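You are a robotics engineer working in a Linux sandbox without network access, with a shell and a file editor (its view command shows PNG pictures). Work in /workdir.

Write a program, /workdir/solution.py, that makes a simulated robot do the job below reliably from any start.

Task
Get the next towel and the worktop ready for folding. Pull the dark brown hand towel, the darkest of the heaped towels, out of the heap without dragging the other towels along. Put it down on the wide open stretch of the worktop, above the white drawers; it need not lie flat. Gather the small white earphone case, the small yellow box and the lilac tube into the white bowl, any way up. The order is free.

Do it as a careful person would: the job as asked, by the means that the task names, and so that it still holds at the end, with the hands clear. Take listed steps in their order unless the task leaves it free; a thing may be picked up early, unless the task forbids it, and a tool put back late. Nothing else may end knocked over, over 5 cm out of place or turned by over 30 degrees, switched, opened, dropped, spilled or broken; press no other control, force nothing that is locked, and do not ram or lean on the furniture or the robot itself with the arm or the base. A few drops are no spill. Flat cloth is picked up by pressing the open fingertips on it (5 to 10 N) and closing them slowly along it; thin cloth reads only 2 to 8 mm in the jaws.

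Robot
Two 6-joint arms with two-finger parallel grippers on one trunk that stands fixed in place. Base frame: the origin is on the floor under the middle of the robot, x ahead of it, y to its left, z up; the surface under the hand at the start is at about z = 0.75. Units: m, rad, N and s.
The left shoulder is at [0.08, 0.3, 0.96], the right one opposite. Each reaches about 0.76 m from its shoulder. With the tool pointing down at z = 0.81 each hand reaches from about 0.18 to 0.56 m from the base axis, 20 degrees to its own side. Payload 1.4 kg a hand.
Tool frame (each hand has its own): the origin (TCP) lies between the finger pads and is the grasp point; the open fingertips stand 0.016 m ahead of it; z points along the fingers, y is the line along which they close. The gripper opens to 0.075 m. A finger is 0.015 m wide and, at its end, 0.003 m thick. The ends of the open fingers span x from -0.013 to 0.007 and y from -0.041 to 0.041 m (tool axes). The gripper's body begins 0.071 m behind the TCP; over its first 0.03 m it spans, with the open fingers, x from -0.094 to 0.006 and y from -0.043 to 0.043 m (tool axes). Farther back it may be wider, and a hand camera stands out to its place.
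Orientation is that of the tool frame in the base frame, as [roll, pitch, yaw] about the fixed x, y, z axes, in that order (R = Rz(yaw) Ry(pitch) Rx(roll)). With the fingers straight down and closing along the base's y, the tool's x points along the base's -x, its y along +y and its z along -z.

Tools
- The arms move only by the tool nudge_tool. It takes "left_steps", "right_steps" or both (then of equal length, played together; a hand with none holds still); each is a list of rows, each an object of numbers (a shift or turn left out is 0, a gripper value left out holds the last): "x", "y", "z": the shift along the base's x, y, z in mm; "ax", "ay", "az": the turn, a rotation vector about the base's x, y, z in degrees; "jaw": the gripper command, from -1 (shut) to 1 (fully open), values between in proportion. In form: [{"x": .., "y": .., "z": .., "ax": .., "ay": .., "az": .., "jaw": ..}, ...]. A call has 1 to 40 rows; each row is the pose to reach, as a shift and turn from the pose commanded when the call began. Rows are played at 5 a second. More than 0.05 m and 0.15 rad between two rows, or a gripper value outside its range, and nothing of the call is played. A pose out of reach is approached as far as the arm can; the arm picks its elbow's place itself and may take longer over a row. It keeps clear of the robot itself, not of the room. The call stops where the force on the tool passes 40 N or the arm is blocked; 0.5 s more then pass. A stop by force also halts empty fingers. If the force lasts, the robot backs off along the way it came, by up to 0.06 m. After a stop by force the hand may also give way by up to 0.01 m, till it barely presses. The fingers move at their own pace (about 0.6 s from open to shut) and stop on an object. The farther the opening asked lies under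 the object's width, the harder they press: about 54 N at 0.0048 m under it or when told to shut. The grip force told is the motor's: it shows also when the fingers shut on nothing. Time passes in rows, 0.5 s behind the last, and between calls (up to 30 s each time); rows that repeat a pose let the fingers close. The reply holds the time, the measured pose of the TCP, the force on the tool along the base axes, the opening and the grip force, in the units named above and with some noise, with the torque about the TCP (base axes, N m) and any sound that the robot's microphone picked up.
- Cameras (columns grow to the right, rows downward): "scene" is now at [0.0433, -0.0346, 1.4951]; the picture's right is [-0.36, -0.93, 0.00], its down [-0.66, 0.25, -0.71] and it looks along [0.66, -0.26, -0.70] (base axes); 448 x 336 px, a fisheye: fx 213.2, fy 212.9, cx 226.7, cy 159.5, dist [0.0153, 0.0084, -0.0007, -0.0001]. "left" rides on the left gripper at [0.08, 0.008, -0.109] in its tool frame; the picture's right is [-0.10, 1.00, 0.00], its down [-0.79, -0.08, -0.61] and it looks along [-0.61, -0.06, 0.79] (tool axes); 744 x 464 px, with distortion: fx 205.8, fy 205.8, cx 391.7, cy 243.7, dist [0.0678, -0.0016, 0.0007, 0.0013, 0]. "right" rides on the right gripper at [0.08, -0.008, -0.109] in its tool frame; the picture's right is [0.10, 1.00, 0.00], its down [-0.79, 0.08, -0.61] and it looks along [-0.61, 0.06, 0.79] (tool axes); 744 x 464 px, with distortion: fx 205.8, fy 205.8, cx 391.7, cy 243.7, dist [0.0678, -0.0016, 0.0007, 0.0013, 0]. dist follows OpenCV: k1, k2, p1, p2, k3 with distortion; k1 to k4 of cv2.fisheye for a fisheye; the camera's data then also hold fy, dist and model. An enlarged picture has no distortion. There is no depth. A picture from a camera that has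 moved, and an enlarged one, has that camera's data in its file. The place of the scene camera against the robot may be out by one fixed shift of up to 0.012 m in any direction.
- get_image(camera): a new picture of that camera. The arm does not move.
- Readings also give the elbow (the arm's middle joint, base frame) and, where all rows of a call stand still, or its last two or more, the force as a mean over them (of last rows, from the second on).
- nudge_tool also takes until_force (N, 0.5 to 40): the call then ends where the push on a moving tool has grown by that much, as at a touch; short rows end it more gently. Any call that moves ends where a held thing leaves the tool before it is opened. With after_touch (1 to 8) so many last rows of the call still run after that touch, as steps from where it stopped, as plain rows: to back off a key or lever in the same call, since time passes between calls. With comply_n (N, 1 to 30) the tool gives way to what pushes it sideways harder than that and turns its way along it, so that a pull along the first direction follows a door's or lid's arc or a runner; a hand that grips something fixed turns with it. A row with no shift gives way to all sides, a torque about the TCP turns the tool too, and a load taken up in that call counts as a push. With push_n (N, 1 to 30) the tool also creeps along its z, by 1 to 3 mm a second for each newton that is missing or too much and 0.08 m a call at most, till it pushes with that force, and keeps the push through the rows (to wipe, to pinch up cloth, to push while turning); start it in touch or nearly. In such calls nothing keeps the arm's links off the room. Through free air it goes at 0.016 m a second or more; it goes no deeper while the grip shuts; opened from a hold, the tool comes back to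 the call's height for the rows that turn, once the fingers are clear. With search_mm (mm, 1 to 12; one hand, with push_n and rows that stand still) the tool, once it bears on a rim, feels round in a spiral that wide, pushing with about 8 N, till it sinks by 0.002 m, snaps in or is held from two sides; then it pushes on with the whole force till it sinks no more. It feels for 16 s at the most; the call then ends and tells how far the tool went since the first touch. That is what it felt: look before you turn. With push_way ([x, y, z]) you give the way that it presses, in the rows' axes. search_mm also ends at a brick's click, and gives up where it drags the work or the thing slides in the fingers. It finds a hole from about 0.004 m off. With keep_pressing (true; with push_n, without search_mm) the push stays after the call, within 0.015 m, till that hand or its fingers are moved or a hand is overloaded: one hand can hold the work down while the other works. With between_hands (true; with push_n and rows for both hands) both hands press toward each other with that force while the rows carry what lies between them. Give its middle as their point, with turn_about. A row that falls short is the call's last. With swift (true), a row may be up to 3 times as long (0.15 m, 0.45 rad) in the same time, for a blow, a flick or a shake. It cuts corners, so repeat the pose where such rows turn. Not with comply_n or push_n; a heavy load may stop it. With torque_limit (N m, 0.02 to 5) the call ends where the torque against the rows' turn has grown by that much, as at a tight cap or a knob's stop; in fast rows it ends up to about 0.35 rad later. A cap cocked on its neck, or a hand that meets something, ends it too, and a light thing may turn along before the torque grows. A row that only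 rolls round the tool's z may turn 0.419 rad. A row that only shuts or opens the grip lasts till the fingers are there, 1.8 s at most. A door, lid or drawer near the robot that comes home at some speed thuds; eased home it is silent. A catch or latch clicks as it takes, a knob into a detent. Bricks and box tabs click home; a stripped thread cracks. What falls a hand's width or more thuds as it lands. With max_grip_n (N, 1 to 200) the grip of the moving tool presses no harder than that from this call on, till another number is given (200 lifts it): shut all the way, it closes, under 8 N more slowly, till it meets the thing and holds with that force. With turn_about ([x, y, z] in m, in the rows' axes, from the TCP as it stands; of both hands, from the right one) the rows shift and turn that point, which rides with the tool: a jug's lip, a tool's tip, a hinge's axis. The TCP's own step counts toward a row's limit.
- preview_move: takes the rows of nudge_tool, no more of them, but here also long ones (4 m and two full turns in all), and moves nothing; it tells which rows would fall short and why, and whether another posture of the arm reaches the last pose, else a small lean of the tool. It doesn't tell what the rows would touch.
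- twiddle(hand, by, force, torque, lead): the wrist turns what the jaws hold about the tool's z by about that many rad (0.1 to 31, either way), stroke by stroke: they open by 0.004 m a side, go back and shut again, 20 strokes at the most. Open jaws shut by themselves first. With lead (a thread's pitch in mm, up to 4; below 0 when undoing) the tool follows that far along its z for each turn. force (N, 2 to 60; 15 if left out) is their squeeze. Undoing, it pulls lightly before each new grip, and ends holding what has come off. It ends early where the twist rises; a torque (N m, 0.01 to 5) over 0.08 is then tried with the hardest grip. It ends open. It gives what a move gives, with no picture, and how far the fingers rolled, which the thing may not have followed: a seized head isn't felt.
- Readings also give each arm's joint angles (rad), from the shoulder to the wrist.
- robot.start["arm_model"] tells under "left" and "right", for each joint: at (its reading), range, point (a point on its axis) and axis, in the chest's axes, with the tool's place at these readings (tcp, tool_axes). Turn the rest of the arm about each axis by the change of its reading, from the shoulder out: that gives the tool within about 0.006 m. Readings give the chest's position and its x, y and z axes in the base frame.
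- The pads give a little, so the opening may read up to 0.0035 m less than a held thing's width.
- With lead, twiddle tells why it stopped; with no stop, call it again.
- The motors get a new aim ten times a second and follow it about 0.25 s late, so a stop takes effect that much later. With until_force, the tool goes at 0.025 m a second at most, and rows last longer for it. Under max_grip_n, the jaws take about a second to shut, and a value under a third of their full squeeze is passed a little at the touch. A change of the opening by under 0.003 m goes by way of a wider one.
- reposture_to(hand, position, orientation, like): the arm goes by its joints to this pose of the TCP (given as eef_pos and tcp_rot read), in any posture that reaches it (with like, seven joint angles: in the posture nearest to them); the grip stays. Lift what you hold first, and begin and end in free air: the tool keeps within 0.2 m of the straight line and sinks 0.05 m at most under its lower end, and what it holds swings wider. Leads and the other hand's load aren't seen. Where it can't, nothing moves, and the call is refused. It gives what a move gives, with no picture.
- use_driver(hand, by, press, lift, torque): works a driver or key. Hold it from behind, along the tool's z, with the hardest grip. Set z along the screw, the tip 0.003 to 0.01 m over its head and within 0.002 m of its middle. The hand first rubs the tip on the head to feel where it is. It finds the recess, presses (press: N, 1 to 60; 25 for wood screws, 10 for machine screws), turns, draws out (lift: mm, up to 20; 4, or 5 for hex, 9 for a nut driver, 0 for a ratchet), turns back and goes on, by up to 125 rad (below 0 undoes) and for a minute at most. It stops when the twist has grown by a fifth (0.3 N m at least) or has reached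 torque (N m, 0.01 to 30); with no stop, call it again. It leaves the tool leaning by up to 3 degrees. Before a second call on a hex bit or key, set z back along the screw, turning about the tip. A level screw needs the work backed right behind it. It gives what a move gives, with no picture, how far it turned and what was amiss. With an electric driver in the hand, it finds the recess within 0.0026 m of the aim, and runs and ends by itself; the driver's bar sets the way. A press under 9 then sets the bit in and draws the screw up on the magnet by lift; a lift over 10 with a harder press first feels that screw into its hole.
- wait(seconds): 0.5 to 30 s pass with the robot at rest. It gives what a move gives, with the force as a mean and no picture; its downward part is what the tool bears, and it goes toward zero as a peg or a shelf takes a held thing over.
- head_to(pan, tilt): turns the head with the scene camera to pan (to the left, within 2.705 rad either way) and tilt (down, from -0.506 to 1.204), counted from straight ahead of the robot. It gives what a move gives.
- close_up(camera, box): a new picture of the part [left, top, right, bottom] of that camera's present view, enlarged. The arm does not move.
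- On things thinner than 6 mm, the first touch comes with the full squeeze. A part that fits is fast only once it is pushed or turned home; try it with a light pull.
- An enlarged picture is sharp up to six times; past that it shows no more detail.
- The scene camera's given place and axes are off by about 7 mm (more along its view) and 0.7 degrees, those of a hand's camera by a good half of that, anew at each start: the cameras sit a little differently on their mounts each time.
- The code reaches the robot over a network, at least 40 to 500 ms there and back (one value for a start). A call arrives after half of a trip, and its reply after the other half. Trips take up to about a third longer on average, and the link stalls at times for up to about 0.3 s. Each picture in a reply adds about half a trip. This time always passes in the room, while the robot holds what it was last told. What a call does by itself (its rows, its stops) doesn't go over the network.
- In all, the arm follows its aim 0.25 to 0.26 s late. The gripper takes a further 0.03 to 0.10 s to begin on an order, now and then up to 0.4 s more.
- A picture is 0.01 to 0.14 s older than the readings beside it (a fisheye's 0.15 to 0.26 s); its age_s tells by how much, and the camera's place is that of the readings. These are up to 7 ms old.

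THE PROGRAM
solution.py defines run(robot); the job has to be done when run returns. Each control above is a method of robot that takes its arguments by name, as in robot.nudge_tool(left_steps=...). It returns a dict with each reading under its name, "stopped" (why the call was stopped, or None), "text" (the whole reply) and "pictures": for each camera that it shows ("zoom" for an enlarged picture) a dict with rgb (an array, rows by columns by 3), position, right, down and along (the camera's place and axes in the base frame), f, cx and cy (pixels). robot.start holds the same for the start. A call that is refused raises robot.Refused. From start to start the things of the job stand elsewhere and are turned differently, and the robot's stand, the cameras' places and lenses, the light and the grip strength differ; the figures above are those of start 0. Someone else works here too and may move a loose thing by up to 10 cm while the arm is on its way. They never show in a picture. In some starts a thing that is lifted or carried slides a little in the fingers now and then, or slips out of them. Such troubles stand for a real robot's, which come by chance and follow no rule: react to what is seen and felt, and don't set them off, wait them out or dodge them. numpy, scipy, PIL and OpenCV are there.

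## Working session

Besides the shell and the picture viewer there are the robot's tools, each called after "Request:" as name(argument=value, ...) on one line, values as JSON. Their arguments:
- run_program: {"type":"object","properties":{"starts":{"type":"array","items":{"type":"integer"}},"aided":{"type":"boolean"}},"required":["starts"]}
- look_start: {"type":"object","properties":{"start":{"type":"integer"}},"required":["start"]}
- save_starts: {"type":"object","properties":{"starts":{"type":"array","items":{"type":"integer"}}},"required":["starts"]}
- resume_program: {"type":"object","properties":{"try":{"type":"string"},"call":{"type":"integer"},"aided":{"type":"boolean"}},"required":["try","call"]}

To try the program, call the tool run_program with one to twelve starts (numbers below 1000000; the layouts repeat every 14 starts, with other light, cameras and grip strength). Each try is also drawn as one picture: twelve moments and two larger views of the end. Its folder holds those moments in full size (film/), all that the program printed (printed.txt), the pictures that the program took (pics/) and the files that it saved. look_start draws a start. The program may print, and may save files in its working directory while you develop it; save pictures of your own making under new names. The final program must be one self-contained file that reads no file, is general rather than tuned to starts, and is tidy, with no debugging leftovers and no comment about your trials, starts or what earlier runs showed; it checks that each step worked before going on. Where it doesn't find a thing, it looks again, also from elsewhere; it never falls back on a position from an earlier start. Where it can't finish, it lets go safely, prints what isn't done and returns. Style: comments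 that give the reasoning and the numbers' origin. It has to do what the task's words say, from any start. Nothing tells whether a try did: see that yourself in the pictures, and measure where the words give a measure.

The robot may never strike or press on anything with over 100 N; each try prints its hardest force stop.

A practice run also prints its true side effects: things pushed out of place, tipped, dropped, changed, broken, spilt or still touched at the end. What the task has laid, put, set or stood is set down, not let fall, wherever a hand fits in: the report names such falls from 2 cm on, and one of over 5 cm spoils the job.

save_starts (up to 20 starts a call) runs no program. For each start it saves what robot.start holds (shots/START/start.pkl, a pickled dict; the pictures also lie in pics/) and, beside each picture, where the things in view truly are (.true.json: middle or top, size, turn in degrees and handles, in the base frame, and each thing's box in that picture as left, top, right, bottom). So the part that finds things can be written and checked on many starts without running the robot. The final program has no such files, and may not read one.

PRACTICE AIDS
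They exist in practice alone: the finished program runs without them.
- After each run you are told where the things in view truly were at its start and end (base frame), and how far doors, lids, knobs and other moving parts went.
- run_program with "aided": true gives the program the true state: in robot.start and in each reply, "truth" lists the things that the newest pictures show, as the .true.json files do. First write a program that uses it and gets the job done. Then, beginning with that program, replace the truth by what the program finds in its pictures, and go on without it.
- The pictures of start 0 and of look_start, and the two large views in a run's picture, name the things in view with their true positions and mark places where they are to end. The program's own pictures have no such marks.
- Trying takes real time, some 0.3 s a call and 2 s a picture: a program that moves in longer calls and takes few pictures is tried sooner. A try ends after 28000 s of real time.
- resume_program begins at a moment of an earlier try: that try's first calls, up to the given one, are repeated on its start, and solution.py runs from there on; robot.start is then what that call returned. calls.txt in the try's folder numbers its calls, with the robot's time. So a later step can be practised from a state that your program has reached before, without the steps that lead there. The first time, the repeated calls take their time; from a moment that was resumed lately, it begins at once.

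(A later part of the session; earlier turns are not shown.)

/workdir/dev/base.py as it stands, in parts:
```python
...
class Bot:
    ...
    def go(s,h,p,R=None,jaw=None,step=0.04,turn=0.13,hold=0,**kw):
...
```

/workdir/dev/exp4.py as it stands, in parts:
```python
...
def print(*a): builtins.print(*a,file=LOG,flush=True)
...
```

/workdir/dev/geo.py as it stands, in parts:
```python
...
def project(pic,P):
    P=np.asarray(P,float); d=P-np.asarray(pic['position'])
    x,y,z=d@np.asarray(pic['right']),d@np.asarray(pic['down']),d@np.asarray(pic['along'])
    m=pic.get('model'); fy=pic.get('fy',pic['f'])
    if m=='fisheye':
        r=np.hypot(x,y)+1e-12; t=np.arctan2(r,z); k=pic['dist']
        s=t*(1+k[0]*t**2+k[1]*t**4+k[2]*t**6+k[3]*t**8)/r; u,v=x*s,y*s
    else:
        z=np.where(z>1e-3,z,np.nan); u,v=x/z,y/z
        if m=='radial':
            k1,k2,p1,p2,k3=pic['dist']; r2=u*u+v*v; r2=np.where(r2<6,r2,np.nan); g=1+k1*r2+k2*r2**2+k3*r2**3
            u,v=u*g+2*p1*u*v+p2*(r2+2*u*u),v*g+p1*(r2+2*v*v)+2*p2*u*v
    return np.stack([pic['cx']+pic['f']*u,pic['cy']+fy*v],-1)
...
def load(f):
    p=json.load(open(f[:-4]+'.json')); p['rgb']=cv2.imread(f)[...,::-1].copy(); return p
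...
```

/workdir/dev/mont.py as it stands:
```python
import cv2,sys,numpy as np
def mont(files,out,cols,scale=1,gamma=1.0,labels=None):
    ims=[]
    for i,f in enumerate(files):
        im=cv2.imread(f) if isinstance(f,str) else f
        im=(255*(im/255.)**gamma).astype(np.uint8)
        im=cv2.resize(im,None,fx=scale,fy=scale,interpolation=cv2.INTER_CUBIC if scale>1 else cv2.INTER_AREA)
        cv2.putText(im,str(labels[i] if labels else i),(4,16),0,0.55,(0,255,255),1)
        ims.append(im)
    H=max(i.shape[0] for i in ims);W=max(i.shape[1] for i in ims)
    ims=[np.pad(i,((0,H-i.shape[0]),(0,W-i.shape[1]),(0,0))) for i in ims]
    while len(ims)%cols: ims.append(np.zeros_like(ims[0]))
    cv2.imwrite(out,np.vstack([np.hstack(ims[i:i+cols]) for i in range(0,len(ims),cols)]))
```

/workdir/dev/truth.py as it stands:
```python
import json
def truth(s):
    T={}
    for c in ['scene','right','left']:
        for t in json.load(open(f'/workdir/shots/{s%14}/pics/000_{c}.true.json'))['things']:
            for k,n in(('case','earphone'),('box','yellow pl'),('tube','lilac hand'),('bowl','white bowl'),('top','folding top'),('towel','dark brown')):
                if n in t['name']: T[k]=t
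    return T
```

View /workdir/view/a.png

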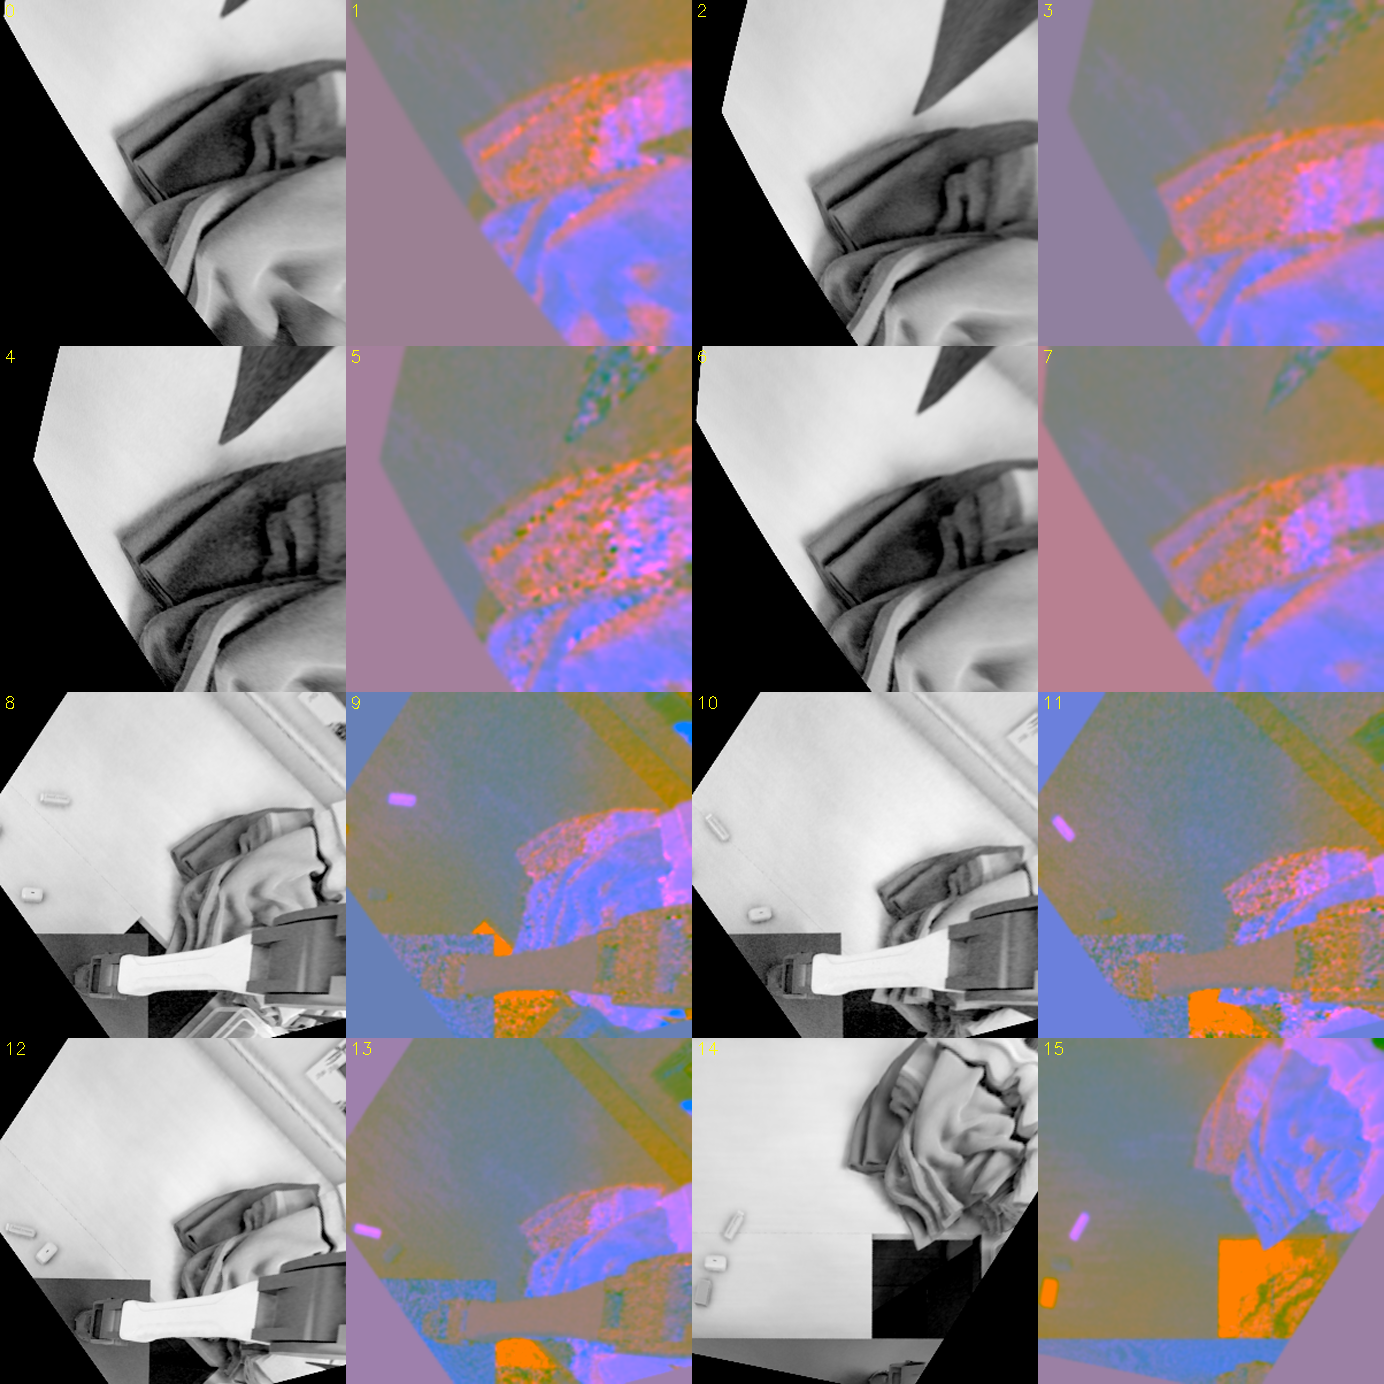

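View /workdir/view/b.png

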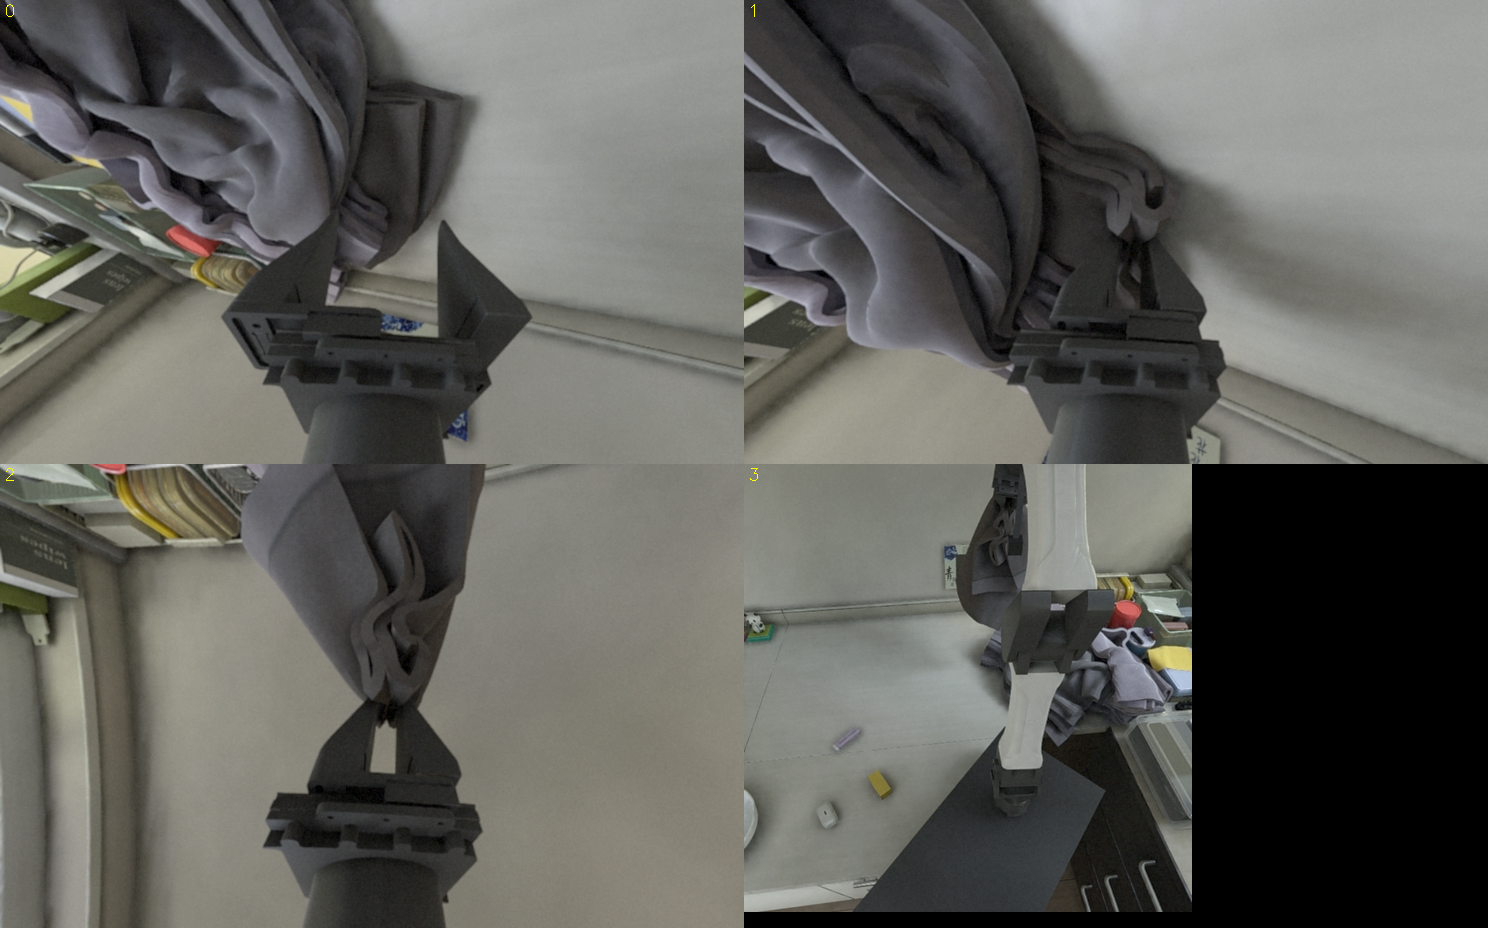

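```bash
cd /workdir && cat > src/10_head.py <<'EOF'
"""Clear the worktop into the white bowl, then lay the dark brown towel on it.

The small things go first, because they lie where the towel is to go.  The head
camera finds everything roughly; the hand camera then aims the fingers, since
the hand truly sits up to 6 degrees off its readings.  Units: m, rad, N.
"""
from collections import namedtuple
from itertools import product

import cv2
import numpy as np
from scipy import ndimage
from scipy.spatial.transform import Rotation

TABLE = 0.75                                  # height of the worktop (given)
UP = np.array([0.0, 0.0, 1.0])

# Length, width and height as the things lie.  "corner" rounds the outline; by "margin"
# the length and width look smaller in pictures (rounded edges, the tube's white cap).
Kind = namedtuple("Kind", "name length width height corner margin")
CASE = Kind("white earphone case", 0.052, 0.031, 0.027, 0.007, (0.002, 0.003))
BOX = Kind("yellow box", 0.060, 0.028, 0.026, 0.001, (0, 0))
TUBE = Kind("lilac tube", 0.075, 0.021, 0.016, 0.004, (0.009, 0))
KINDS = (CASE, BOX, TUBE)                     # the thin tube last: it can lie on the others

# The bowl: radius of the rim and of the flat floor, their heights over the worktop.
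RIM_RADIUS, RIM_HEIGHT = 0.085, 0.061
FLOOR_RADIUS, FLOOR_HEIGHT = 0.036, 0.007

# Something seen: its middle (x, y), the heading of its length, the quality of the match.
Seen = namedtuple("Seen", "xy yaw score")


class Trouble(Exception):
    """A step could not be done; the message says why."""


def rot(axes, angles):
    """Rotation matrices for turns about the named axes, each carried by the one before."""
    angles = np.stack(np.broadcast_arrays(*angles), -1).astype(float)
    flat = Rotation.from_euler(axes, angles.reshape(-1, len(axes))).as_matrix()
    return flat.reshape(angles.shape[:-1] + (3, 3))


def turn_between(first, second):
    """The rotation vector, in base axes, that takes one orientation to another."""
    return Rotation.from_matrix(second @ first.T).as_rotvec()


def turned(points, yaw):
    """Points of the plane turned about the origin."""
    return points @ np.array([direction(yaw), direction(yaw + np.pi / 2)])


def direction(angle):
    return np.stack([np.cos(angle), np.sin(angle)], -1)


def heading(vector):
    return np.arctan2(vector[..., 1], vector[..., 0])


def half_turn(angle):
    """An angle between two lines (not arrows), within 90 degrees either way."""
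    return (angle + np.pi / 2) % np.pi - np.pi / 2


def at(xy, z):
    """Points of the plane raised to a height."""
    xy = np.asarray(xy, float)
    return np.concatenate([xy, np.broadcast_to(z, xy.shape[:-1])[..., None]], -1)


def length(vector):
    return np.linalg.norm(vector, axis=-1)


def best_of(candidates):
    return max(candidates, key=lambda seen: seen.score, default=None)


EOF
cat > src/20_see.py <<'EOF'
# ------------------------------------------------------------------ pictures

def project(pic, points):
    """Pixel (column, row) of base-frame points; NaN where the lens cannot see them."""
    rays = np.asarray(points, float) - pic["position"]
    x, y, z = (rays @ np.asarray(pic[axis]) for axis in ("right", "down", "along"))
    if pic.get("model") == "fisheye":
        off_axis = np.hypot(x, y) + 1e-12
        angle = np.arctan2(off_axis, z)
        bent = angle * (1 + sum(k * angle ** (2 * i + 2) for i, k in enumerate(pic["dist"])))
        u, v = x * bent / off_axis, y * bent / off_axis
    else:
        # Past 68 degrees off the axis the distortion polynomial no longer holds.
        z = np.where(np.hypot(x, y) < 2.5 * z, z, np.nan)
        u, v = x / z, y / z
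        if "dist" in pic:
            k1, k2, p1, p2, k3 = pic["dist"]
            r2 = u * u + v * v
            gain = 1 + r2 * (k1 + r2 * (k2 + r2 * k3))
            u, v = (u * gain + 2 * p1 * u * v + p2 * (r2 + 2 * u * u),
                    v * gain + 2 * p2 * u * v + p1 * (r2 + 2 * v * v))
    return np.stack([pic["cx"] + pic["f"] * u, pic["cy"] + pic.get("fy", pic["f"]) * v], -1)


class Plan:
    """A picture laid onto a level plane: a square map, rows along x, columns along y.

    light, red and blue are logarithms relative to the worktop's own colour (red
    and blue against green), which takes out exposure and colour cast.
    """

    def __init__(self, pic, centre, half, z, cell):
        self.eye, self.z, self.cell = np.asarray(pic["position"]), z, cell
        steps = np.arange(-round(half / cell), round(half / cell) + 1) * cell
        self.xy = np.stack(np.meshgrid(steps, steps, indexing="ij"), -1) + centre
        pixels = np.nan_to_num(project(pic, at(self.xy, z)) - 0.5, nan=-9).astype(np.float32)
        rows, columns = pic["rgb"].shape[:2]
        self.seen = np.all((pixels >= 1) & (pixels <= (columns - 2, rows - 2)), -1)
        calm = cv2.GaussianBlur(pic["rgb"].astype(np.float32), (0, 0), 0.6)
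        logs = np.log(2 + cv2.remap(calm, pixels[..., 0], pixels[..., 1], cv2.INTER_LINEAR))
        self.light = logs.mean(-1)
        self.red, self.blue = logs[..., 0] - logs[..., 1], logs[..., 2] - logs[..., 1]
        # The worktop is the commonest of the bright surfaces in any map made here.
        if self.seen.any():
            bright = self.seen & (self.light > np.percentile(self.light[self.seen], 90) - 0.5)
            for layer in (self.light, self.red, self.blue):
                layer -= np.median(layer[bright])

    def sample(self, layer, xy):
        """A layer's values at base-frame places."""
        cells = np.moveaxis((xy - self.xy[0, 0]) / self.cell, -1, 0)
        return ndimage.map_coordinates(np.asarray(layer, np.float32), cells, order=1)

    def cast(self, points):
        """Where points in space show in this map."""
        rays = points - self.eye
        return self.eye[:2] + rays[..., :2] * (self.z - self.eye[2]) / rays[..., 2:]

    def smooth(self, layer, metres):
        return cv2.GaussianBlur(layer.astype(np.float32), (0, 0), metres / self.cell)

    def disc(self, metres):
        size = 2 * max(1, round(metres / self.cell)) + 1
        return cv2.getStructuringElement(cv2.MORPH_ELLIPSE, (size, size))

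    def grow(self, mask, metres):
        return cv2.dilate(mask.astype(np.uint8), self.disc(metres)) > 0

    def without_specks(self, mask, metres):
        return self.grow(~self.grow(~mask, metres), metres)

    def distance_to(self, mask):
        return cv2.distanceTransform((~mask).astype(np.uint8), cv2.DIST_L2, 5) * self.cell

    def dark(self):
        """Fingers, towels and gaps: under half as bright as the worktop."""
        return self.smooth(self.light, 0.0015) < -0.75

    def yellow(self):
        """0 to 1.  The box has blue -0.95 and red 0.16; the wooden floor blue -0.2."""
        return np.clip((-self.smooth(self.blue, 0.001) - 0.3) / 0.3, 0, 1) * (self.light > -1.3)

    def lilac(self):
        """0 to 1.  The tube has red 0.10, blue 0.20 and light -0.2; the towels are darker."""
        tint = self.smooth(self.red + self.blue, 0.0015)
        bluish = self.smooth(self.blue, 0.0015) > 0.03
        return np.clip((tint - 0.08) / 0.14, 0, 1) * bluish * (self.light > -0.9)

    def edges(self, layer, faint, ignore=False):
        """Rise of a layer along x and y, levelled to about 1 where it beats `faint` a mm.

        Levelling makes a faint edge all round count for more than a strong bit of one.
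        """
        rise = np.stack(np.gradient(self.smooth(layer, 0.0012), self.cell * 1000))
        rise /= np.sqrt((rise ** 2).sum(0) + faint ** 2)
        return rise * ~self.grow(~self.seen | ignore, 0.002)

    def facing(self, edges, slack):
        """For each of 16 headings: how strongly an edge within `slack` rises that way."""
        strength = np.hypot(*edges) + 1e-6
        layers = []
        for x, y in direction(np.arange(16) * np.pi / 8):
            # The fourth power of the cosine leaves half at 33 degrees off the heading.
            agree = np.clip((edges[0] * x + edges[1] * y) / strength, 0, 1)
            layer = (strength * agree ** 4).astype(np.float32)
            layers.append(cv2.dilate(layer, self.disc(slack)) if slack else layer)
        return np.array(layers)

    def peaks(self, score, allowed, count):
        """The places of the best few local maxima of a score."""
        score = np.where(allowed & self.seen, score, -1).astype(np.float32)
        tops = np.argwhere((score == cv2.dilate(score, self.disc(0.02))) & (score > 0))
        return [self.xy[cell] for cell in sorted(map(tuple, tops), key=lambda c: -score[c])[:count]]


def facing_index(inward):
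    """Which of Plan.facing's layers belongs to an outline's inward normal."""
    return np.round(heading(inward) / (np.pi / 8)).astype(int) % 16


def match_outline(plan, layers, corners, count):
    """For each cell, 0 to 1: how well edges that rise inward follow a convex outline there.

    A real thing has edges on every side, so the weakest third counts for half.
    """
    ring = cv2.convexHull(corners.astype(np.float32), clockwise=False)[:, 0].astype(float)
    ring = np.vstack([ring, ring[:1]])
    way = np.r_[0, np.cumsum(length(np.diff(ring, axis=0)))]
    marks = np.linspace(0, way[-1], count, endpoint=False)
    points = np.stack([np.interp(marks, way, ring[:, i]) for i in (0, 1)], -1)
    inward = turned(np.roll(points, -1, 0) - np.roll(points, 1, 0), np.pi / 2)
    moved = [cv2.warpAffine(layers[k], np.array([[1, 0, -y], [0, 1, -x]]), layers.shape[1:])
             for k, (x, y) in zip(facing_index(inward), points / plan.cell)]
    each = count // 6
    sixths = np.array([sum(moved[i:i + each]) / each for i in range(0, count, each)])
    return (sixths.mean(0) + (sixths + np.roll(sixths, 1, 0)).min(0) / 2) / 2


# ------------------------------------------------------------------ the small things

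def outline_of(kind, extra=0.0):
    """The rounded rectangle that a thing shows from above, its length along x."""
    inner = (np.array([kind.length, kind.width]) - kind.margin + extra) / 2 - kind.corner
    return np.array([np.sign(direction(quarter + np.pi / 4)) * inner
                     + kind.corner * direction(quarter + part)
                     for quarter in np.arange(4) * np.pi / 2 for part in (0, np.pi / 4, np.pi / 2)])


def thing_edges(plan, kind):
    """Box and tube have their colour; the white case only the contact shadow round it."""
    if kind is not CASE:
        return plan.edges(plan.yellow() if kind is BOX else plan.lilac(), 0.06)
    coloured = plan.grow(plan.yellow() + plan.lilac() > 0.5, 0.002)
    # Grain and soft shadows rise by under 0.02 a mm, the case's edge by 0.03 to 0.15.
    return plan.edges(np.maximum(plan.light, -0.9), 0.025, coloured)


def socket_bonus(plan):
    """0 to 0.3 for small dark marks, like the 8 x 3 mm socket on top of the case.

    Under the hand's shadow a part of the case's outline fades, but the socket never does.
    """
    light = plan.smooth(plan.light, 0.0008)
    closed = cv2.morphologyEx(light, cv2.MORPH_CLOSE, plan.disc(0.004))
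    return 0.3 * np.clip(plan.smooth(closed - light, 0.001) / 0.25, 0, 1) * (closed > -0.5)


def clutter(plan, xy):
    """The usual fine detail near a place: 0.02 at the case, 0.05 at the drawers' handles."""
    detail = np.abs(plan.smooth(plan.light, 0.0008) - plan.smooth(plan.light, 0.003))
    fingers = plan.grow(plan.without_specks(plan.dark(), 0.003), 0.01)
    near = (length(plan.xy - xy) < 0.035) & ~fingers
    return np.median(detail[near]) if near.any() else 1.0


def fit_thing(pic, kind, near, floor):
    """Fit the thing's solid outline, as this camera would see it, within 15 mm of a guess."""
    plan = Plan(pic, near, 0.07, floor + kind.height / 2, 0.001)
    edges = thing_edges(plan, kind)
    loose = plan.facing(edges, 0.002)
    sharp = (loose + plan.facing(edges, 0)) / 2
    # Rounded things show less of their height than a sharp box does.
    heights = (floor + kind.corner / 2, floor + kind.height - kind.corner / 2)
    bonus = np.where(length(plan.xy - near) < 0.015, 0.0, -2.0)
    if kind is CASE:
        top = plan.cast(at(near, floor + kind.height)) - near
        bonus += plan.sample(socket_bonus(plan), plan.xy + top)

    def fit(yaw, layers):
        solid = np.vstack([at(turned(outline_of(kind), yaw) + near, z) for z in heights])
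        score = match_outline(plan, layers, plan.cast(solid) - near, 36) + bonus
        best = np.unravel_index(score.argmax(), score.shape)
        return Seen(plan.xy[best], yaw, score[best])

    rough = best_of(fit(yaw, sharp) for yaw in np.radians(np.arange(0, 180, 12)))
    fine = best_of(fit(rough.yaw + turn, sharp) for turn in np.radians((-6, -3, 0, 3, 6)))
    doubt = 15 * max(0, clutter(plan, fine.xy) - 0.028) if kind is CASE else 0
    return fine._replace(score=fit(fine.yaw, loose).score - doubt)


def find_thing(pic, kind, centre, radius, allowed=lambda xy: True, floor=TABLE):
    """The best match for a small thing within a circle, or None.

    A thing scores 0.65 to 1.2; marks and shadows on the worktop stay under 0.55.
    """
    plan = Plan(pic, centre, radius + 0.04, floor + kind.height / 2, 0.002)
    layers = plan.facing(thing_edges(plan, kind), 0.004)
    score = np.max([match_outline(plan, layers, turned(outline_of(kind, 0.003), yaw), 24)
                    for yaw in np.radians(np.arange(0, 180, 18))], axis=0)
    if kind is CASE:
        score += cv2.dilate(socket_bonus(plan), plan.disc(0.012))
    where = (length(plan.xy - centre) <= radius) & allowed(plan.xy)
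    guesses = plan.peaks(score, where, 8 if kind is CASE and radius > 0.15 else 3)
    best = best_of(fit_thing(pic, kind, guess, floor) for guess in guesses)
    return best if best and best.score > 0.58 else None


def find_bowl(pic, centre, radius, pivot=None):
    """The bowl's middle within a circle, or None: a rim that is lighter than what is outside.

    A hand camera is tilted against its reading, about the TCP (the pivot), which draws
    the rim out to an ellipse.  That tilt is fitted too, or it would spoil the place.
    """
    rim = TABLE + RIM_HEIGHT
    plan = Plan(pic, centre, radius + 0.12, rim, 0.002)
    edges = plan.edges(plan.light, 0.012, plan.dark() | (plan.yellow() > 0.5))
    outward = direction(np.arange(72) * np.pi / 36)
    rough = match_outline(plan, plan.facing(edges, 0.008), RIM_RADIUS * outward, 36)
    stages = [plan.facing(edges, slack) for slack in (0.006, 0.004, 0.002, 0)]
    # How far off the guess may be: x, y, height, radius, and the tilt about x and y.
    doubt = np.array([0.02, 0.02, 0.004, 0.002] + [0.01 if pivot is None else 0.06] * 2)

    def support(trials, layers):
        points = at(trials[:, None, :2] + trials[:, None, 3:4] * outward, trials[:, None, 2])
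        about = trials[:, None, :3] if pivot is None else pivot
        points = about + (points - about) @ rot("XY", trials[:, 4:].T).transpose(0, 2, 1)
        cells = np.round((plan.cast(points) - plan.xy[0, 0]) / plan.cell).astype(int)
        rows, columns = np.moveaxis(np.clip(cells, 0, len(plan.xy) - 1), -1, 0)
        return layers[facing_index(-outward), rows, columns].mean(1)

    def refine(guess):
        """Cross-entropy search: draw fits at random, keep the best twelfth, narrow down."""
        chance = np.random.default_rng(0)
        first = mean = np.r_[guess, rim, RIM_RADIUS, 0, 0]
        spread = np.diag(doubt ** 2)
        for layers in np.repeat(stages, 3, axis=0):
            trials = chance.multivariate_normal(mean, spread + np.diag((doubt / 40) ** 2), 1200)
            merit = support(trials, layers) - 0.01 * (((trials - first) / doubt)[:, 2:] ** 2).sum(1)
            kept = trials[np.argsort(-merit)[:100]]
            mean, spread = kept.mean(0), 1.5 * np.cov(kept.T)
        return Seen(mean[:2], 0.0, support(mean[None], stages[2])[0])

    best = best_of(map(refine, plan.peaks(rough, length(plan.xy - centre) <= radius, 3)))
    return best if best and best.score > BOWL_OK else None


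BOWL_OK = 0.0

# ------------------------------------------------------------------ the towel

def towel_masks(plan):
    """Where the map is dark, where the brown towel shows, and where the other towels do.

    Brown has red 0.06 and blue 0.02.  The slate and mauve towels have blue 0.12, the
    robot's dark parts no red or no blue, and the floor in the gaps blue -0.15.
    """
    dark = plan.dark() & plan.seen
    share = plan.smooth(dark, 0.007) + 1e-3
    red, blue = (plan.smooth(layer * dark, 0.007) / share for layer in (plan.red, plan.blue))
    brown = dark & (red > 0.025) & (blue > -0.035) & (blue < 0.075)
    others = plan.without_specks(dark & (blue > 0.085), 0.008)
    return dark, plan.without_specks(brown, 0.006), others


def find_hem(pic, centre, radius):
    """Where to pinch the brown towel, and the heading of its edge there, or None.

    The best place is on a straight edge that lies on bare worktop, so that the fingers
    gather all its folds and no other towel, and 55 mm from a free corner, so that
    lifting it peels the towel out from under the others instead of hauling them.
    """
    plan = Plan(pic, centre, radius + 0.1, TABLE + 0.012, 0.002)
    dark, brown, others = towel_masks(plan)
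    room = plan.distance_to(others)
    bare = plan.seen & (plan.light > -0.6)
    patch = np.array(list(product(np.linspace(-0.03, 0.03, 7), np.linspace(0.006, 0.06, 7))))
    found = []
    solid = plan.without_specks(~plan.without_specks(~dark, 0.004), 0.004).astype(np.uint8)
    for ring in cv2.findContours(solid, cv2.RETR_EXTERNAL, cv2.CHAIN_APPROX_NONE)[0]:
        ring = plan.xy[ring[:, 0, 1], ring[:, 0, 0]][::-1]       # dark lies to the left
        way = np.r_[0, np.cumsum(length(np.diff(ring, axis=0)))]
        if way[-1] < 0.25:
            continue
        edge = np.stack([np.interp(np.arange(0, way[-1], 0.005), way, xs) for xs in ring.T], -1)

        def ahead(values, metres):
            return np.roll(values, -round(metres / 0.005), 0)

        bend = heading(ahead(edge, 0.025) - edge) - heading(edge - ahead(edge, -0.025))
        bend = (bend + np.pi) % (2 * np.pi) - np.pi              # positive round a corner
        yaw = heading(ahead(edge, 0.03) - ahead(edge, -0.03))
        along, inward = direction(yaw), direction(yaw + np.pi / 2)
        covered = edge[:, None] + patch[:, :1] * along[:, None] + patch[:, 1:] * inward[:, None]
        brownness = plan.sample(brown, covered).mean(1)
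        pinch = edge + 0.025 * inward
        score = (2 * brownness + np.minimum(plan.sample(room, pinch) / 0.055, 1)
                 - ndimage.maximum_filter1d(np.abs(bend), 7, mode="wrap")
                 + 0.5 * np.clip(np.maximum(ahead(bend, 0.055), ahead(bend, -0.055)), 0, 1.6))
        usable = ((brownness > 0.5) & (plan.sample(room, pinch + 0.035 * inward) > 0.005)
                  & (plan.sample(bare, edge - 0.015 * inward) > 0.5)
                  & (length(pinch - centre) <= radius))
        found += [Seen(pinch[i], yaw[i], score[i]) for i in np.flatnonzero(usable)]
    return best_of(found)


def open_worktop(pic, centre, radius):
    """A coarse map, and for each cell how far the plain worktop reaches all round it."""
    plan = Plan(pic, centre, radius, TABLE, 0.005)
    light = plan.smooth(plan.light, 0.004)
    # The worktop's seams dip by under 0.05; the upstand at the wall and any thing by more.
    relief = np.abs(light - plan.smooth(light, 0.015)) > 0.06
    tinted = np.hypot(plan.smooth(plan.red, 0.008), plan.smooth(plan.blue, 0.008)) > 0.12
    return plan, plan.distance_to(~plan.seen | (light < -0.6) | relief | tinted)


EOF
cat > dev/t_see.py <<'EOF'
import sys,glob,time,json;sys.path.insert(0,'dev')
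from geo import load
from truth import truth
from mont import mont
exec(open('src/10_head.py').read()+open('src/20_see.py').read())
np.set_printoptions(precision=3,suppress=True)
def tcp_of(p,h='right'):
    s=1 if h=='right' else -1
    A=np.array([[.10*s,1,0],[-.79,.08*s,-.61],[-.61,.06*s,.79]]); B=np.array([p['right'],p['down'],p['along']])
    R=Rotation.align_vectors(B,A)[0].as_matrix(); return np.array(p['position'])-R@[.08,-.008*s,-.109]
K={'case':CASE,'box':BOX,'tube':TUBE}
if 'a' in sys.argv[1]:
  for s in [14,15,16,17,18,19,20,21,22,23,24,26]:
    T=truth(s); d=f'runs/006_start{s}/pics/'; t0=time.time(); c=np.array(T['bowl']['centre'][:2])
    p=load(d+'009_zoom.png'); b=find_bowl(p,np.array([.4,0]),.42)
    out=f"{s} bowl {b.score:.2f} {(b.xy-c)*1000} t{time.time()-t0:.1f}"
    for k in K:
        g=find_thing(p,K[k],np.array([.4,0]),.42,lambda xy:length(xy-b.xy)>.08); t=T[k]
        out+=f" |{k} {g.score:.2f} {np.round((g.xy-t['centre'][:2])*1000)}"
    print(out,round(time.time()-t0,1)); out='   '
    for f in sorted(glob.glob(d+'*right.png'))[1:4]:
        g=find_thing(load(f),CASE,np.array(T['case']['centre'][:2]),.12); out+=f" |case {g.score:.2f} {np.round((g.xy-T['case']['centre'][:2])*1000)}" if g else ' |none'
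    print(out); out='   '
    for f in sorted(glob.glob(d+'*right.png')):
        p=load(f); t=tcp_of(p)
        if length(t[:2]-c)<.04 and t[2]>.86:
            t0=time.time(); b=find_bowl(p,c,.12,t); out+=f" |{f[-13:-10]} {b.score:.2f} {np.round((b.xy-c)*1000)}"
    print(out, round(time.time()-t0,1))
    b=find_bowl(load(d+'009_zoom.png'),c+[-.1,-.25],.1); print('    false',b.score)
if 'b' in sys.argv[1]:
  o=[]
  fs=[(f'runs/005_start{s}/pics/003_right.png',np.array([.36,-.62]),.12) for s in (0,1,3,8,9,12)]+[(f'runs/006_start{s}/pics/006_zoom.png',np.array([.35,-.4]),.45) for s in (14,15,16,17,19,20,21,22,23,24,26)]+[('runs/006_start18/pics/009_zoom.png',np.array([.35,-.4]),.45)]
  for f,c,h in fs:
    t0=time.time(); p=load(f); g=find_hem(p,c,h); print(f,g,round(time.time()-t0,1))
    pl=Plan(p,g.xy if g else c,.2,.762,.002); dark,br,ot=towel_masks(pl)
    im=np.dstack([np.clip(220+pl.light*90,0,255)]*3); im[br]+=(0,30,70); im[ot]+=(80,0,0); im=np.clip(im,0,255).astype(np.uint8)
    if g:
        for sg in(-1,1): u=(g.xy+sg*.0375*direction(g.yaw+np.pi/2)-pl.xy[0,0])/pl.cell; cv2.circle(im,(int(u[1]),int(u[0])),3,(0,255,0) if sg>0 else (0,0,255),-1)
    o.append(im[::-1,::-1].copy())
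  mont(o,'view/a.png',6,1.25,1)
if 'c' in sys.argv[1]:
  o=[]
  for s in [14,15,16,17,18,19,20,21,22,23,24,26]:
    T=truth(s); p=load(f'runs/006_start{s}/pics/008_scene.png'); pl,room=open_worktop(p,np.array([.5,-.1]),.8)
    im=np.dstack([np.clip(220+pl.light*90,0,255)]*3); im[room==0]*=(.5,.5,1); im=im.astype(np.uint8)
    ok=length(pl.xy-(.06,-.3))<.6; i=np.unravel_index((room*ok).argmax(),room.shape); cv2.circle(im,(int(i[1]),int(i[0])),int(room[i]/pl.cell),(0,255,0),1)
    t=T['top']; B=(turned(np.array([[1,1],[1,-1],[-1,-1],[-1,1]])*t['size'][:2]/2,np.radians(t['yaw']))+t['top'][:2]-pl.xy[0,0])/pl.cell; cv2.polylines(im,[B[:,::-1].astype(np.int32)],True,(255,0,0))
    print(s,pl.xy[i],room[i],turned(pl.xy[i]-t['top'][:2],-np.radians(t['yaw'])),t['size'])
    o.append(im[::-1,::-1].copy())
  mont(o,'view/b.png',4,1.15,1)
EOF
python3 dev/t_see.py abc
```

```text
14 bowl 0.88 [-3.025  1.878] t1.4 |case 1.13 [-1.  0.] |box 0.94 [-1.  2.] |tube 0.93 [-1. -3.] 4.2
    |case 0.94 [0. 2.] |case 0.68 [0. 0.] |case 0.79 [-2.  0.]
    |029 0.59 [27. -8.] |037 0.49 [29. -0.] 0.4
    false 0.31574795
15 bowl 0.94 [  1.777 -12.826] t1.4 |case 1.13 [  5. -15.] |box 0.95 [  4. -15.] |tube 0.93 [  0. -14.] 4.1
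    |case 1.15 [3. 0.] |case 1.04 [1. 1.] |case 1.06 [-1.  1.]
    |028 0.68 [ 1. 11.] |037 0.71 [2. 8.] |052 0.73 [3. 4.] |060 0.80 [4. 4.] 0.4
    false 0.2496576
16 bowl 0.94 [-1.386  4.612] t1.1 |case 1.14 [ 2. -6.] |box 0.95 [ 1. -1.] |tube 0.93 [ 1. -3.] 3.9
    |case 1.20 [  6. -14.] |none |none
    |033 0.75 [ 3. 22.] |041 0.75 [11. 31.] 0.4
    false 0.34681326
17 bowl 0.90 [4.916 7.921] t1.3 |case 1.07 [5. 6.] |box 0.92 [4. 1.] |tube 0.94 [ 6. -1.] 4.4
    |case 1.15 [-1. 12.] |case 1.21 [-34. -36.] |case 0.98 [-22. -37.]
    |034 0.66 [-8.  5.] |043 0.69 [-10.   4.] |059 0.55 [ 1. -3.] |067 0.68 [8. 6.] 0.4
    false 0.26998425
18 bowl 0.87 [-3.752  6.759] t1.1 |case 1.16 [-3.  4.] |box 0.92 [-3.  6.] |tube 0.93 [-3.  5.] 4.0
    |case 1.21 [0. 2.] |case 1.16 [-1.  2.] |case 1.11 [-2.  3.]
    |028 0.82 [3. 5.] |036 0.73 [4. 5.] |051 0.84 [-16.  13.] |059 0.81 [-16.  12.] |074 0.63 [8. 2.] |082 0.63 [7. 5.] 0.4
    false 0.34459683
19 bowl 0.92 [-9.33   0.751] t1.2 |case 1.17 [-4. -5.] |box 0.93 [-4. -5.] |tube 0.91 [  1. -12.] 4.3
    |case 0.84 [-1. 25.] |case 0.88 [24. 87.] |case 0.83 [25. 81.]
    |034 0.57 [-6. 35.] |042 0.76 [-6. 31.] |058 0.43 [ 4. 48.] |066 0.69 [-3. 21.] 0.4
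    false 0.3221316
20 bowl 0.93 [12.109  2.944] t1.2 |case 1.16 [11. -3.] |box 0.94 [13. -2.] |tube 0.93 [ 9. -2.] 4.0
    |case 1.19 [-7.  1.] |case 1.15 [-4.  2.] |case 0.98 [-3.  6.]
    |029 0.69 [-4. -1.] |037 0.56 [-20. -22.] 0.4
    false 0.3033202
21 bowl 0.90 [11.433  0.506] t1.3 |case 1.13 [12. -3.] |box 0.90 [13. -4.] |tube 0.93 [17.  0.] 4.3
    |case 1.19 [ 5. 10.] |case 1.16 [2. 7.] |case 1.11 [1. 6.]
    |029 0.45 [30. 40.] |037 0.43 [15. 44.] 0.4
    false 0.27396825
22 bowl 0.94 [1.045 6.054] t1.3 |case 1.10 [0. 0.] |box 0.96 [1. 2.] |tube 0.90 [ 4. -6.] 4.1
    |case 1.06 [ 2. 13.] |case 0.82 [ 1. 11.] |case 0.81 [-1.  8.]
    |028 0.83 [-1. 10.] |036 0.87 [ 3. 12.] 0.5
    false 0.3910634
23 bowl 0.94 [ 5.291 -4.416] t1.2 |case 1.21 [ 0. -3.] |box 0.94 [ 3. -3.] |tube 0.94 [ 1. -7.] 3.9
    |case 1.21 [ 2. -3.] |case 1.01 [ 1. -1.] |case 0.81 [-2.  5.]
    |029 0.74 [4. 3.] |038 0.61 [5. 9.] 0.5
    false 0.25936425
24 bowl 0.93 [-0.758 -0.147] t1.2 |case 1.16 [-2. -0.] |box 0.94 [ 0. -1.] |tube 0.94 [-1.  2.] 3.9
    |case 1.05 [1. 4.] |case 0.87 [0. 1.] |none
    |029 0.61 [ 1. 13.] |037 0.64 [ 1. 11.] |053 0.74 [1. 3.] |061 0.85 [1. 2.] 0.4
    false 0.30526698
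26 bowl 0.88 [2.09  4.063] t1.2 |case 1.09 [2. 4.] |box 0.90 [2. 2.] |tube 0.94 [0. 7.] 3.9
    |case 1.14 [3. 8.] |case 1.05 [1. 7.] |case 0.73 [-4.  1.]
    |029 0.75 [-1. 16.] |038 0.81 [ 3. 19.] 0.4
    false 0.26028332
runs/005_start0/pics/003_right.png None 0.0
runs/005_start1/pics/003_right.png None 0.1
runs/005_start3/pics/003_right.png None 0.1
runs/005_start8/pics/003_right.png None 0.1
runs/005_start9/pics/003_right.png None 0.0
runs/005_start12/pics/003_right.png None 0.0
runs/006_start14/pics/006_zoom.png None 0.1
runs/006_start15/pics/006_zoom.png None 0.1
runs/006_start16/pics/006_zoom.png None 0.1
runs/006_start17/pics/006_zoom.png None 0.1
runs/006_start19/pics/006_zoom.png None 0.1
runs/006_start20/pics/006_zoom.png None 0.1
runs/006_start21/pics/006_zoom.png None 0.1
runs/006_start22/pics/006_zoom.png None 0.1
runs/006_start23/pics/006_zoom.png None 0.1
runs/006_start24/pics/006_zoom.png None 0.1
runs/006_start26/pics/006_zoom.png None 0.1
runs/006_start18/pics/009_zoom.png None 0.1
14 [ 0.635 -0.47 ] 0.20272096 [0.144 0.131] [0.76, 0.66]
15 [ 0.65  -0.405] 0.25587595 [0.087 0.095] [0.76, 0.66]
16 [ 0.64 -0.44] 0.29575196 [0.018 0.164] [0.76, 0.66]
17 [ 0.635 -0.455] 0.25372094 [0.083 0.17 ] [0.76, 0.66]
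18 [ 0.37  -0.125] 0.17 [ 0.235 -0.23 ] [0.76, 0.66]
19 [ 0.63  -0.485] 0.26696905 [0.057 0.189] [0.76, 0.66]
20 [ 0.64 -0.44] 0.28075194 [0.018 0.164] [0.76, 0.66]
21 [ 0.645 -0.43 ] 0.27386045 [0.058 0.11 ] [0.76, 0.66]
22 [ 0.65 -0.4 ] 0.29486048 [0.033 0.142] [0.76, 0.66]
23 [ 0.65  -0.375] 0.31468993 [0.016 0.124] [0.76, 0.66]
24 [ 0.625 -0.5  ] 0.27870545 [0.072 0.146] [0.76, 0.66]
26 [ 0.61 -0.4 ] 0.27472094 [0.062 0.114] [0.76, 0.66]
```

```bash
cd /workdir && sed -i 's/ring = plan.xy\[ring\[:, 0, 1\], ring\[:, 0, 0\]\]\[::-1\]       # dark/ring = plan.xy[ring[:, 0, 1], ring[:, 0, 0]]             # dark/' src/20_see.py && python3 dev/t_see.py b && cat dev/camerr.py && cat > dev/v8.py <<'EOF'
import sys;sys.argv=['','x']
src=open('dev/t_see.py').read().replace("open('src/20_see.py').read()","open('src/20_see.py').read().replace('return Seen(mean[:2], 0.0,','return Seen(mean[:2], mean,')")
exec(src)
o=[]
for s,n in [(14,29),(16,33),(19,34),(19,58),(21,29),(20,37),(18,51),(26,29)]:
    T=truth(s); c=np.array(T['bowl']['centre'][:2]); p=load(f'runs/006_start{s}/pics/{n:03d}_right.png'); t=tcp_of(p)
    b=find_bowl(p,c,.12,t); m=b.yaw; print(s,n,round(b.score,2),(m[:2]-c)*1000,m[2:4],np.degrees(m[4:]),t)
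    P=at(m[:2]+m[3]*direction(np.linspace(0,6.28,60)),m[2]); P=t+(P-t)@rot('XY',m[4:]).T
    im=(255*(p['rgb'][...,::-1]/255.)**.7).astype(np.uint8).copy(); ring=project(p,P)
    for u in ring[np.isfinite(ring).all(1)]: cv2.circle(im,tuple(u.astype(int)),1,(0,0,255),-1)
    o.append(im[:330,170:-130])
mont(o,'view/c.png',4,.85,1)
EOF
python3 dev/v8.py
```

```text
runs/005_start0/pics/003_right.png Seen(xy=array([ 0.416, -0.603]), yaw=np.float64(2.1809172553148786), score=np.float64(3.4803945018568525)) 0.0
runs/005_start1/pics/003_right.png Seen(xy=array([ 0.419, -0.604]), yaw=np.float64(2.1628997623557122), score=np.float64(3.382084795334571)) 0.0
runs/005_start3/pics/003_right.png Seen(xy=array([ 0.357, -0.61 ]), yaw=np.float64(2.0952481675467345), score=np.float64(3.5027823790610464)) 0.0
runs/005_start8/pics/003_right.png Seen(xy=array([ 0.351, -0.606]), yaw=np.float64(2.186391088853747), score=np.float64(3.206910871124388)) 0.0
runs/005_start9/pics/003_right.png Seen(xy=array([ 0.34 , -0.599]), yaw=np.float64(2.2251168625667983), score=np.float64(3.5005552435510383)) 0.0
runs/005_start12/pics/003_right.png Seen(xy=array([ 0.349, -0.614]), yaw=np.float64(2.1626432503420836), score=np.float64(3.586315018674559)) 0.0
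runs/006_start14/pics/006_zoom.png Seen(xy=array([ 0.406, -0.601]), yaw=np.float64(2.1809172553148755), score=np.float64(3.452278557548861)) 0.1
runs/006_start15/pics/006_zoom.png Seen(xy=array([ 0.441, -0.686]), yaw=np.float64(1.9460898251324215), score=np.float64(2.789438235944823)) 0.1
runs/006_start16/pics/006_zoom.png Seen(xy=array([ 0.311, -0.641]), yaw=np.float64(2.1631122437275216), score=np.float64(3.393112265873024)) 0.1
runs/006_start17/pics/006_zoom.png Seen(xy=array([ 0.299, -0.585]), yaw=np.float64(-2.772578412677215), score=np.float64(3.01921515568899)) 0.1
runs/006_start19/pics/006_zoom.png Seen(xy=array([ 0.297, -0.638]), yaw=np.float64(2.20263244069005), score=np.float64(3.542649086389428)) 0.1
runs/006_start20/pics/006_zoom.png Seen(xy=array([ 0.313, -0.647]), yaw=np.float64(2.154440113344838), score=np.float64(3.4619711777949407)) 0.1
runs/006_start21/pics/006_zoom.png Seen(xy=array([ 0.421, -0.718]), yaw=np.float64(1.9454166192664213), score=np.float64(2.372848605283919)) 0.1
runs/006_start22/pics/006_zoom.png Seen(xy=array([ 0.336, -0.599]), yaw=np.float64(2.1479615685595106), score=np.float64(3.2510945755172176)) 0.1
runs/006_start23/pics/006_zoom.png Seen(xy=array([ 0.375, -0.682]), yaw=np.float64(1.9398105677074766), score=np.float64(2.881793610418078)) 0.1
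runs/006_start24/pics/006_zoom.png Seen(xy=array([ 0.373, -0.739]), yaw=np.float64(1.9398105677074735), score=np.float64(2.9391408532888286)) 0.1
runs/006_start26/pics/006_zoom.png Seen(xy=array([ 0.341, -0.602]), yaw=np.float64(2.1635026749560384), score=np.float64(3.3956190465821066)) 0.1
runs/006_start18/pics/009_zoom.png Seen(xy=array([ 0.751, -0.312]), yaw=np.float64(2.6556963243726828), score=np.float64(2.977768615714715)) 0.1
import sys;sys.path.insert(0,'dev')
from geo import *
import glob,itertools
from base import Rz
for s in sorted(int(p.split('/')[1]) for p in glob.glob('shots/*')):
    out=f'{s:3d}'
    for c in ('scene','right','left'):
        p=load(f'shots/{s}/pics/000_{c}.png'); T=json.load(open(f'shots/{s}/pics/000_{c}.true.json'))['things']
        for t in T:
            if 'yellow' in t['name'] and 'box' in t:
                C=np.array(list(itertools.product((-.5,.5),repeat=3)))*t['size']@Rz(np.radians(t['yaw'])).T+t['centre']
                uv=project(p,C); ce=(uv.min(0)+uv.max(0))/2; tb=np.array(t['box']).reshape(2,2).mean(0)
                im=cv2.GaussianBlur(p['rgb'].astype(float),(0,0),.7); y=(im[...,0]+im[...,1])/2-im[...,2]; m=(y/(im.sum(2)/3+5)>.55)
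                yy,xx=np.nonzero(m); k=np.hypot(xx-tb[0],yy-tb[1])<45
                d=np.array([xx[k].min()+xx[k].max(),yy[k].min()+yy[k].max()])/2 if k.sum()>5 else np.nan
                out+=f'  {c} box-proj {np.round(tb-ce,1)} seen-proj {np.round(d-ce,1)}'
    print(out)
14 29 0.59 [27.266 -8.393] [0.809 0.085] [4.126 2.869] [ 0.639 -0.009  0.887]
16 33 0.75 [ 2.719 21.829] [0.816 0.087] [ 2.178 -2.034] [0.472 0.086 0.887]
19 34 0.57 [-5.58  34.545] [0.816 0.087] [-2.407 -5.673] [0.477 0.097 0.881]
19 58 0.43 [ 4.115 48.103] [0.816 0.087] [1.544 1.834] [0.515 0.065 0.889]
21 29 0.45 [29.979 40.435] [0.811 0.085] [5.178 0.372] [0.531 0.066 0.885]
20 37 0.56 [-19.913 -22.128] [0.801 0.08 ] [-3.156  1.327] [0.473 0.094 0.884]
18 51 0.84 [-15.804  12.568] [0.816 0.087] [ 1.437 -1.755] [0.319 0.263 0.891]
26 29 0.75 [-1.384 16.198] [0.817 0.087] [ 2.718 -1.931] [0.521 0.148 0.887]
```

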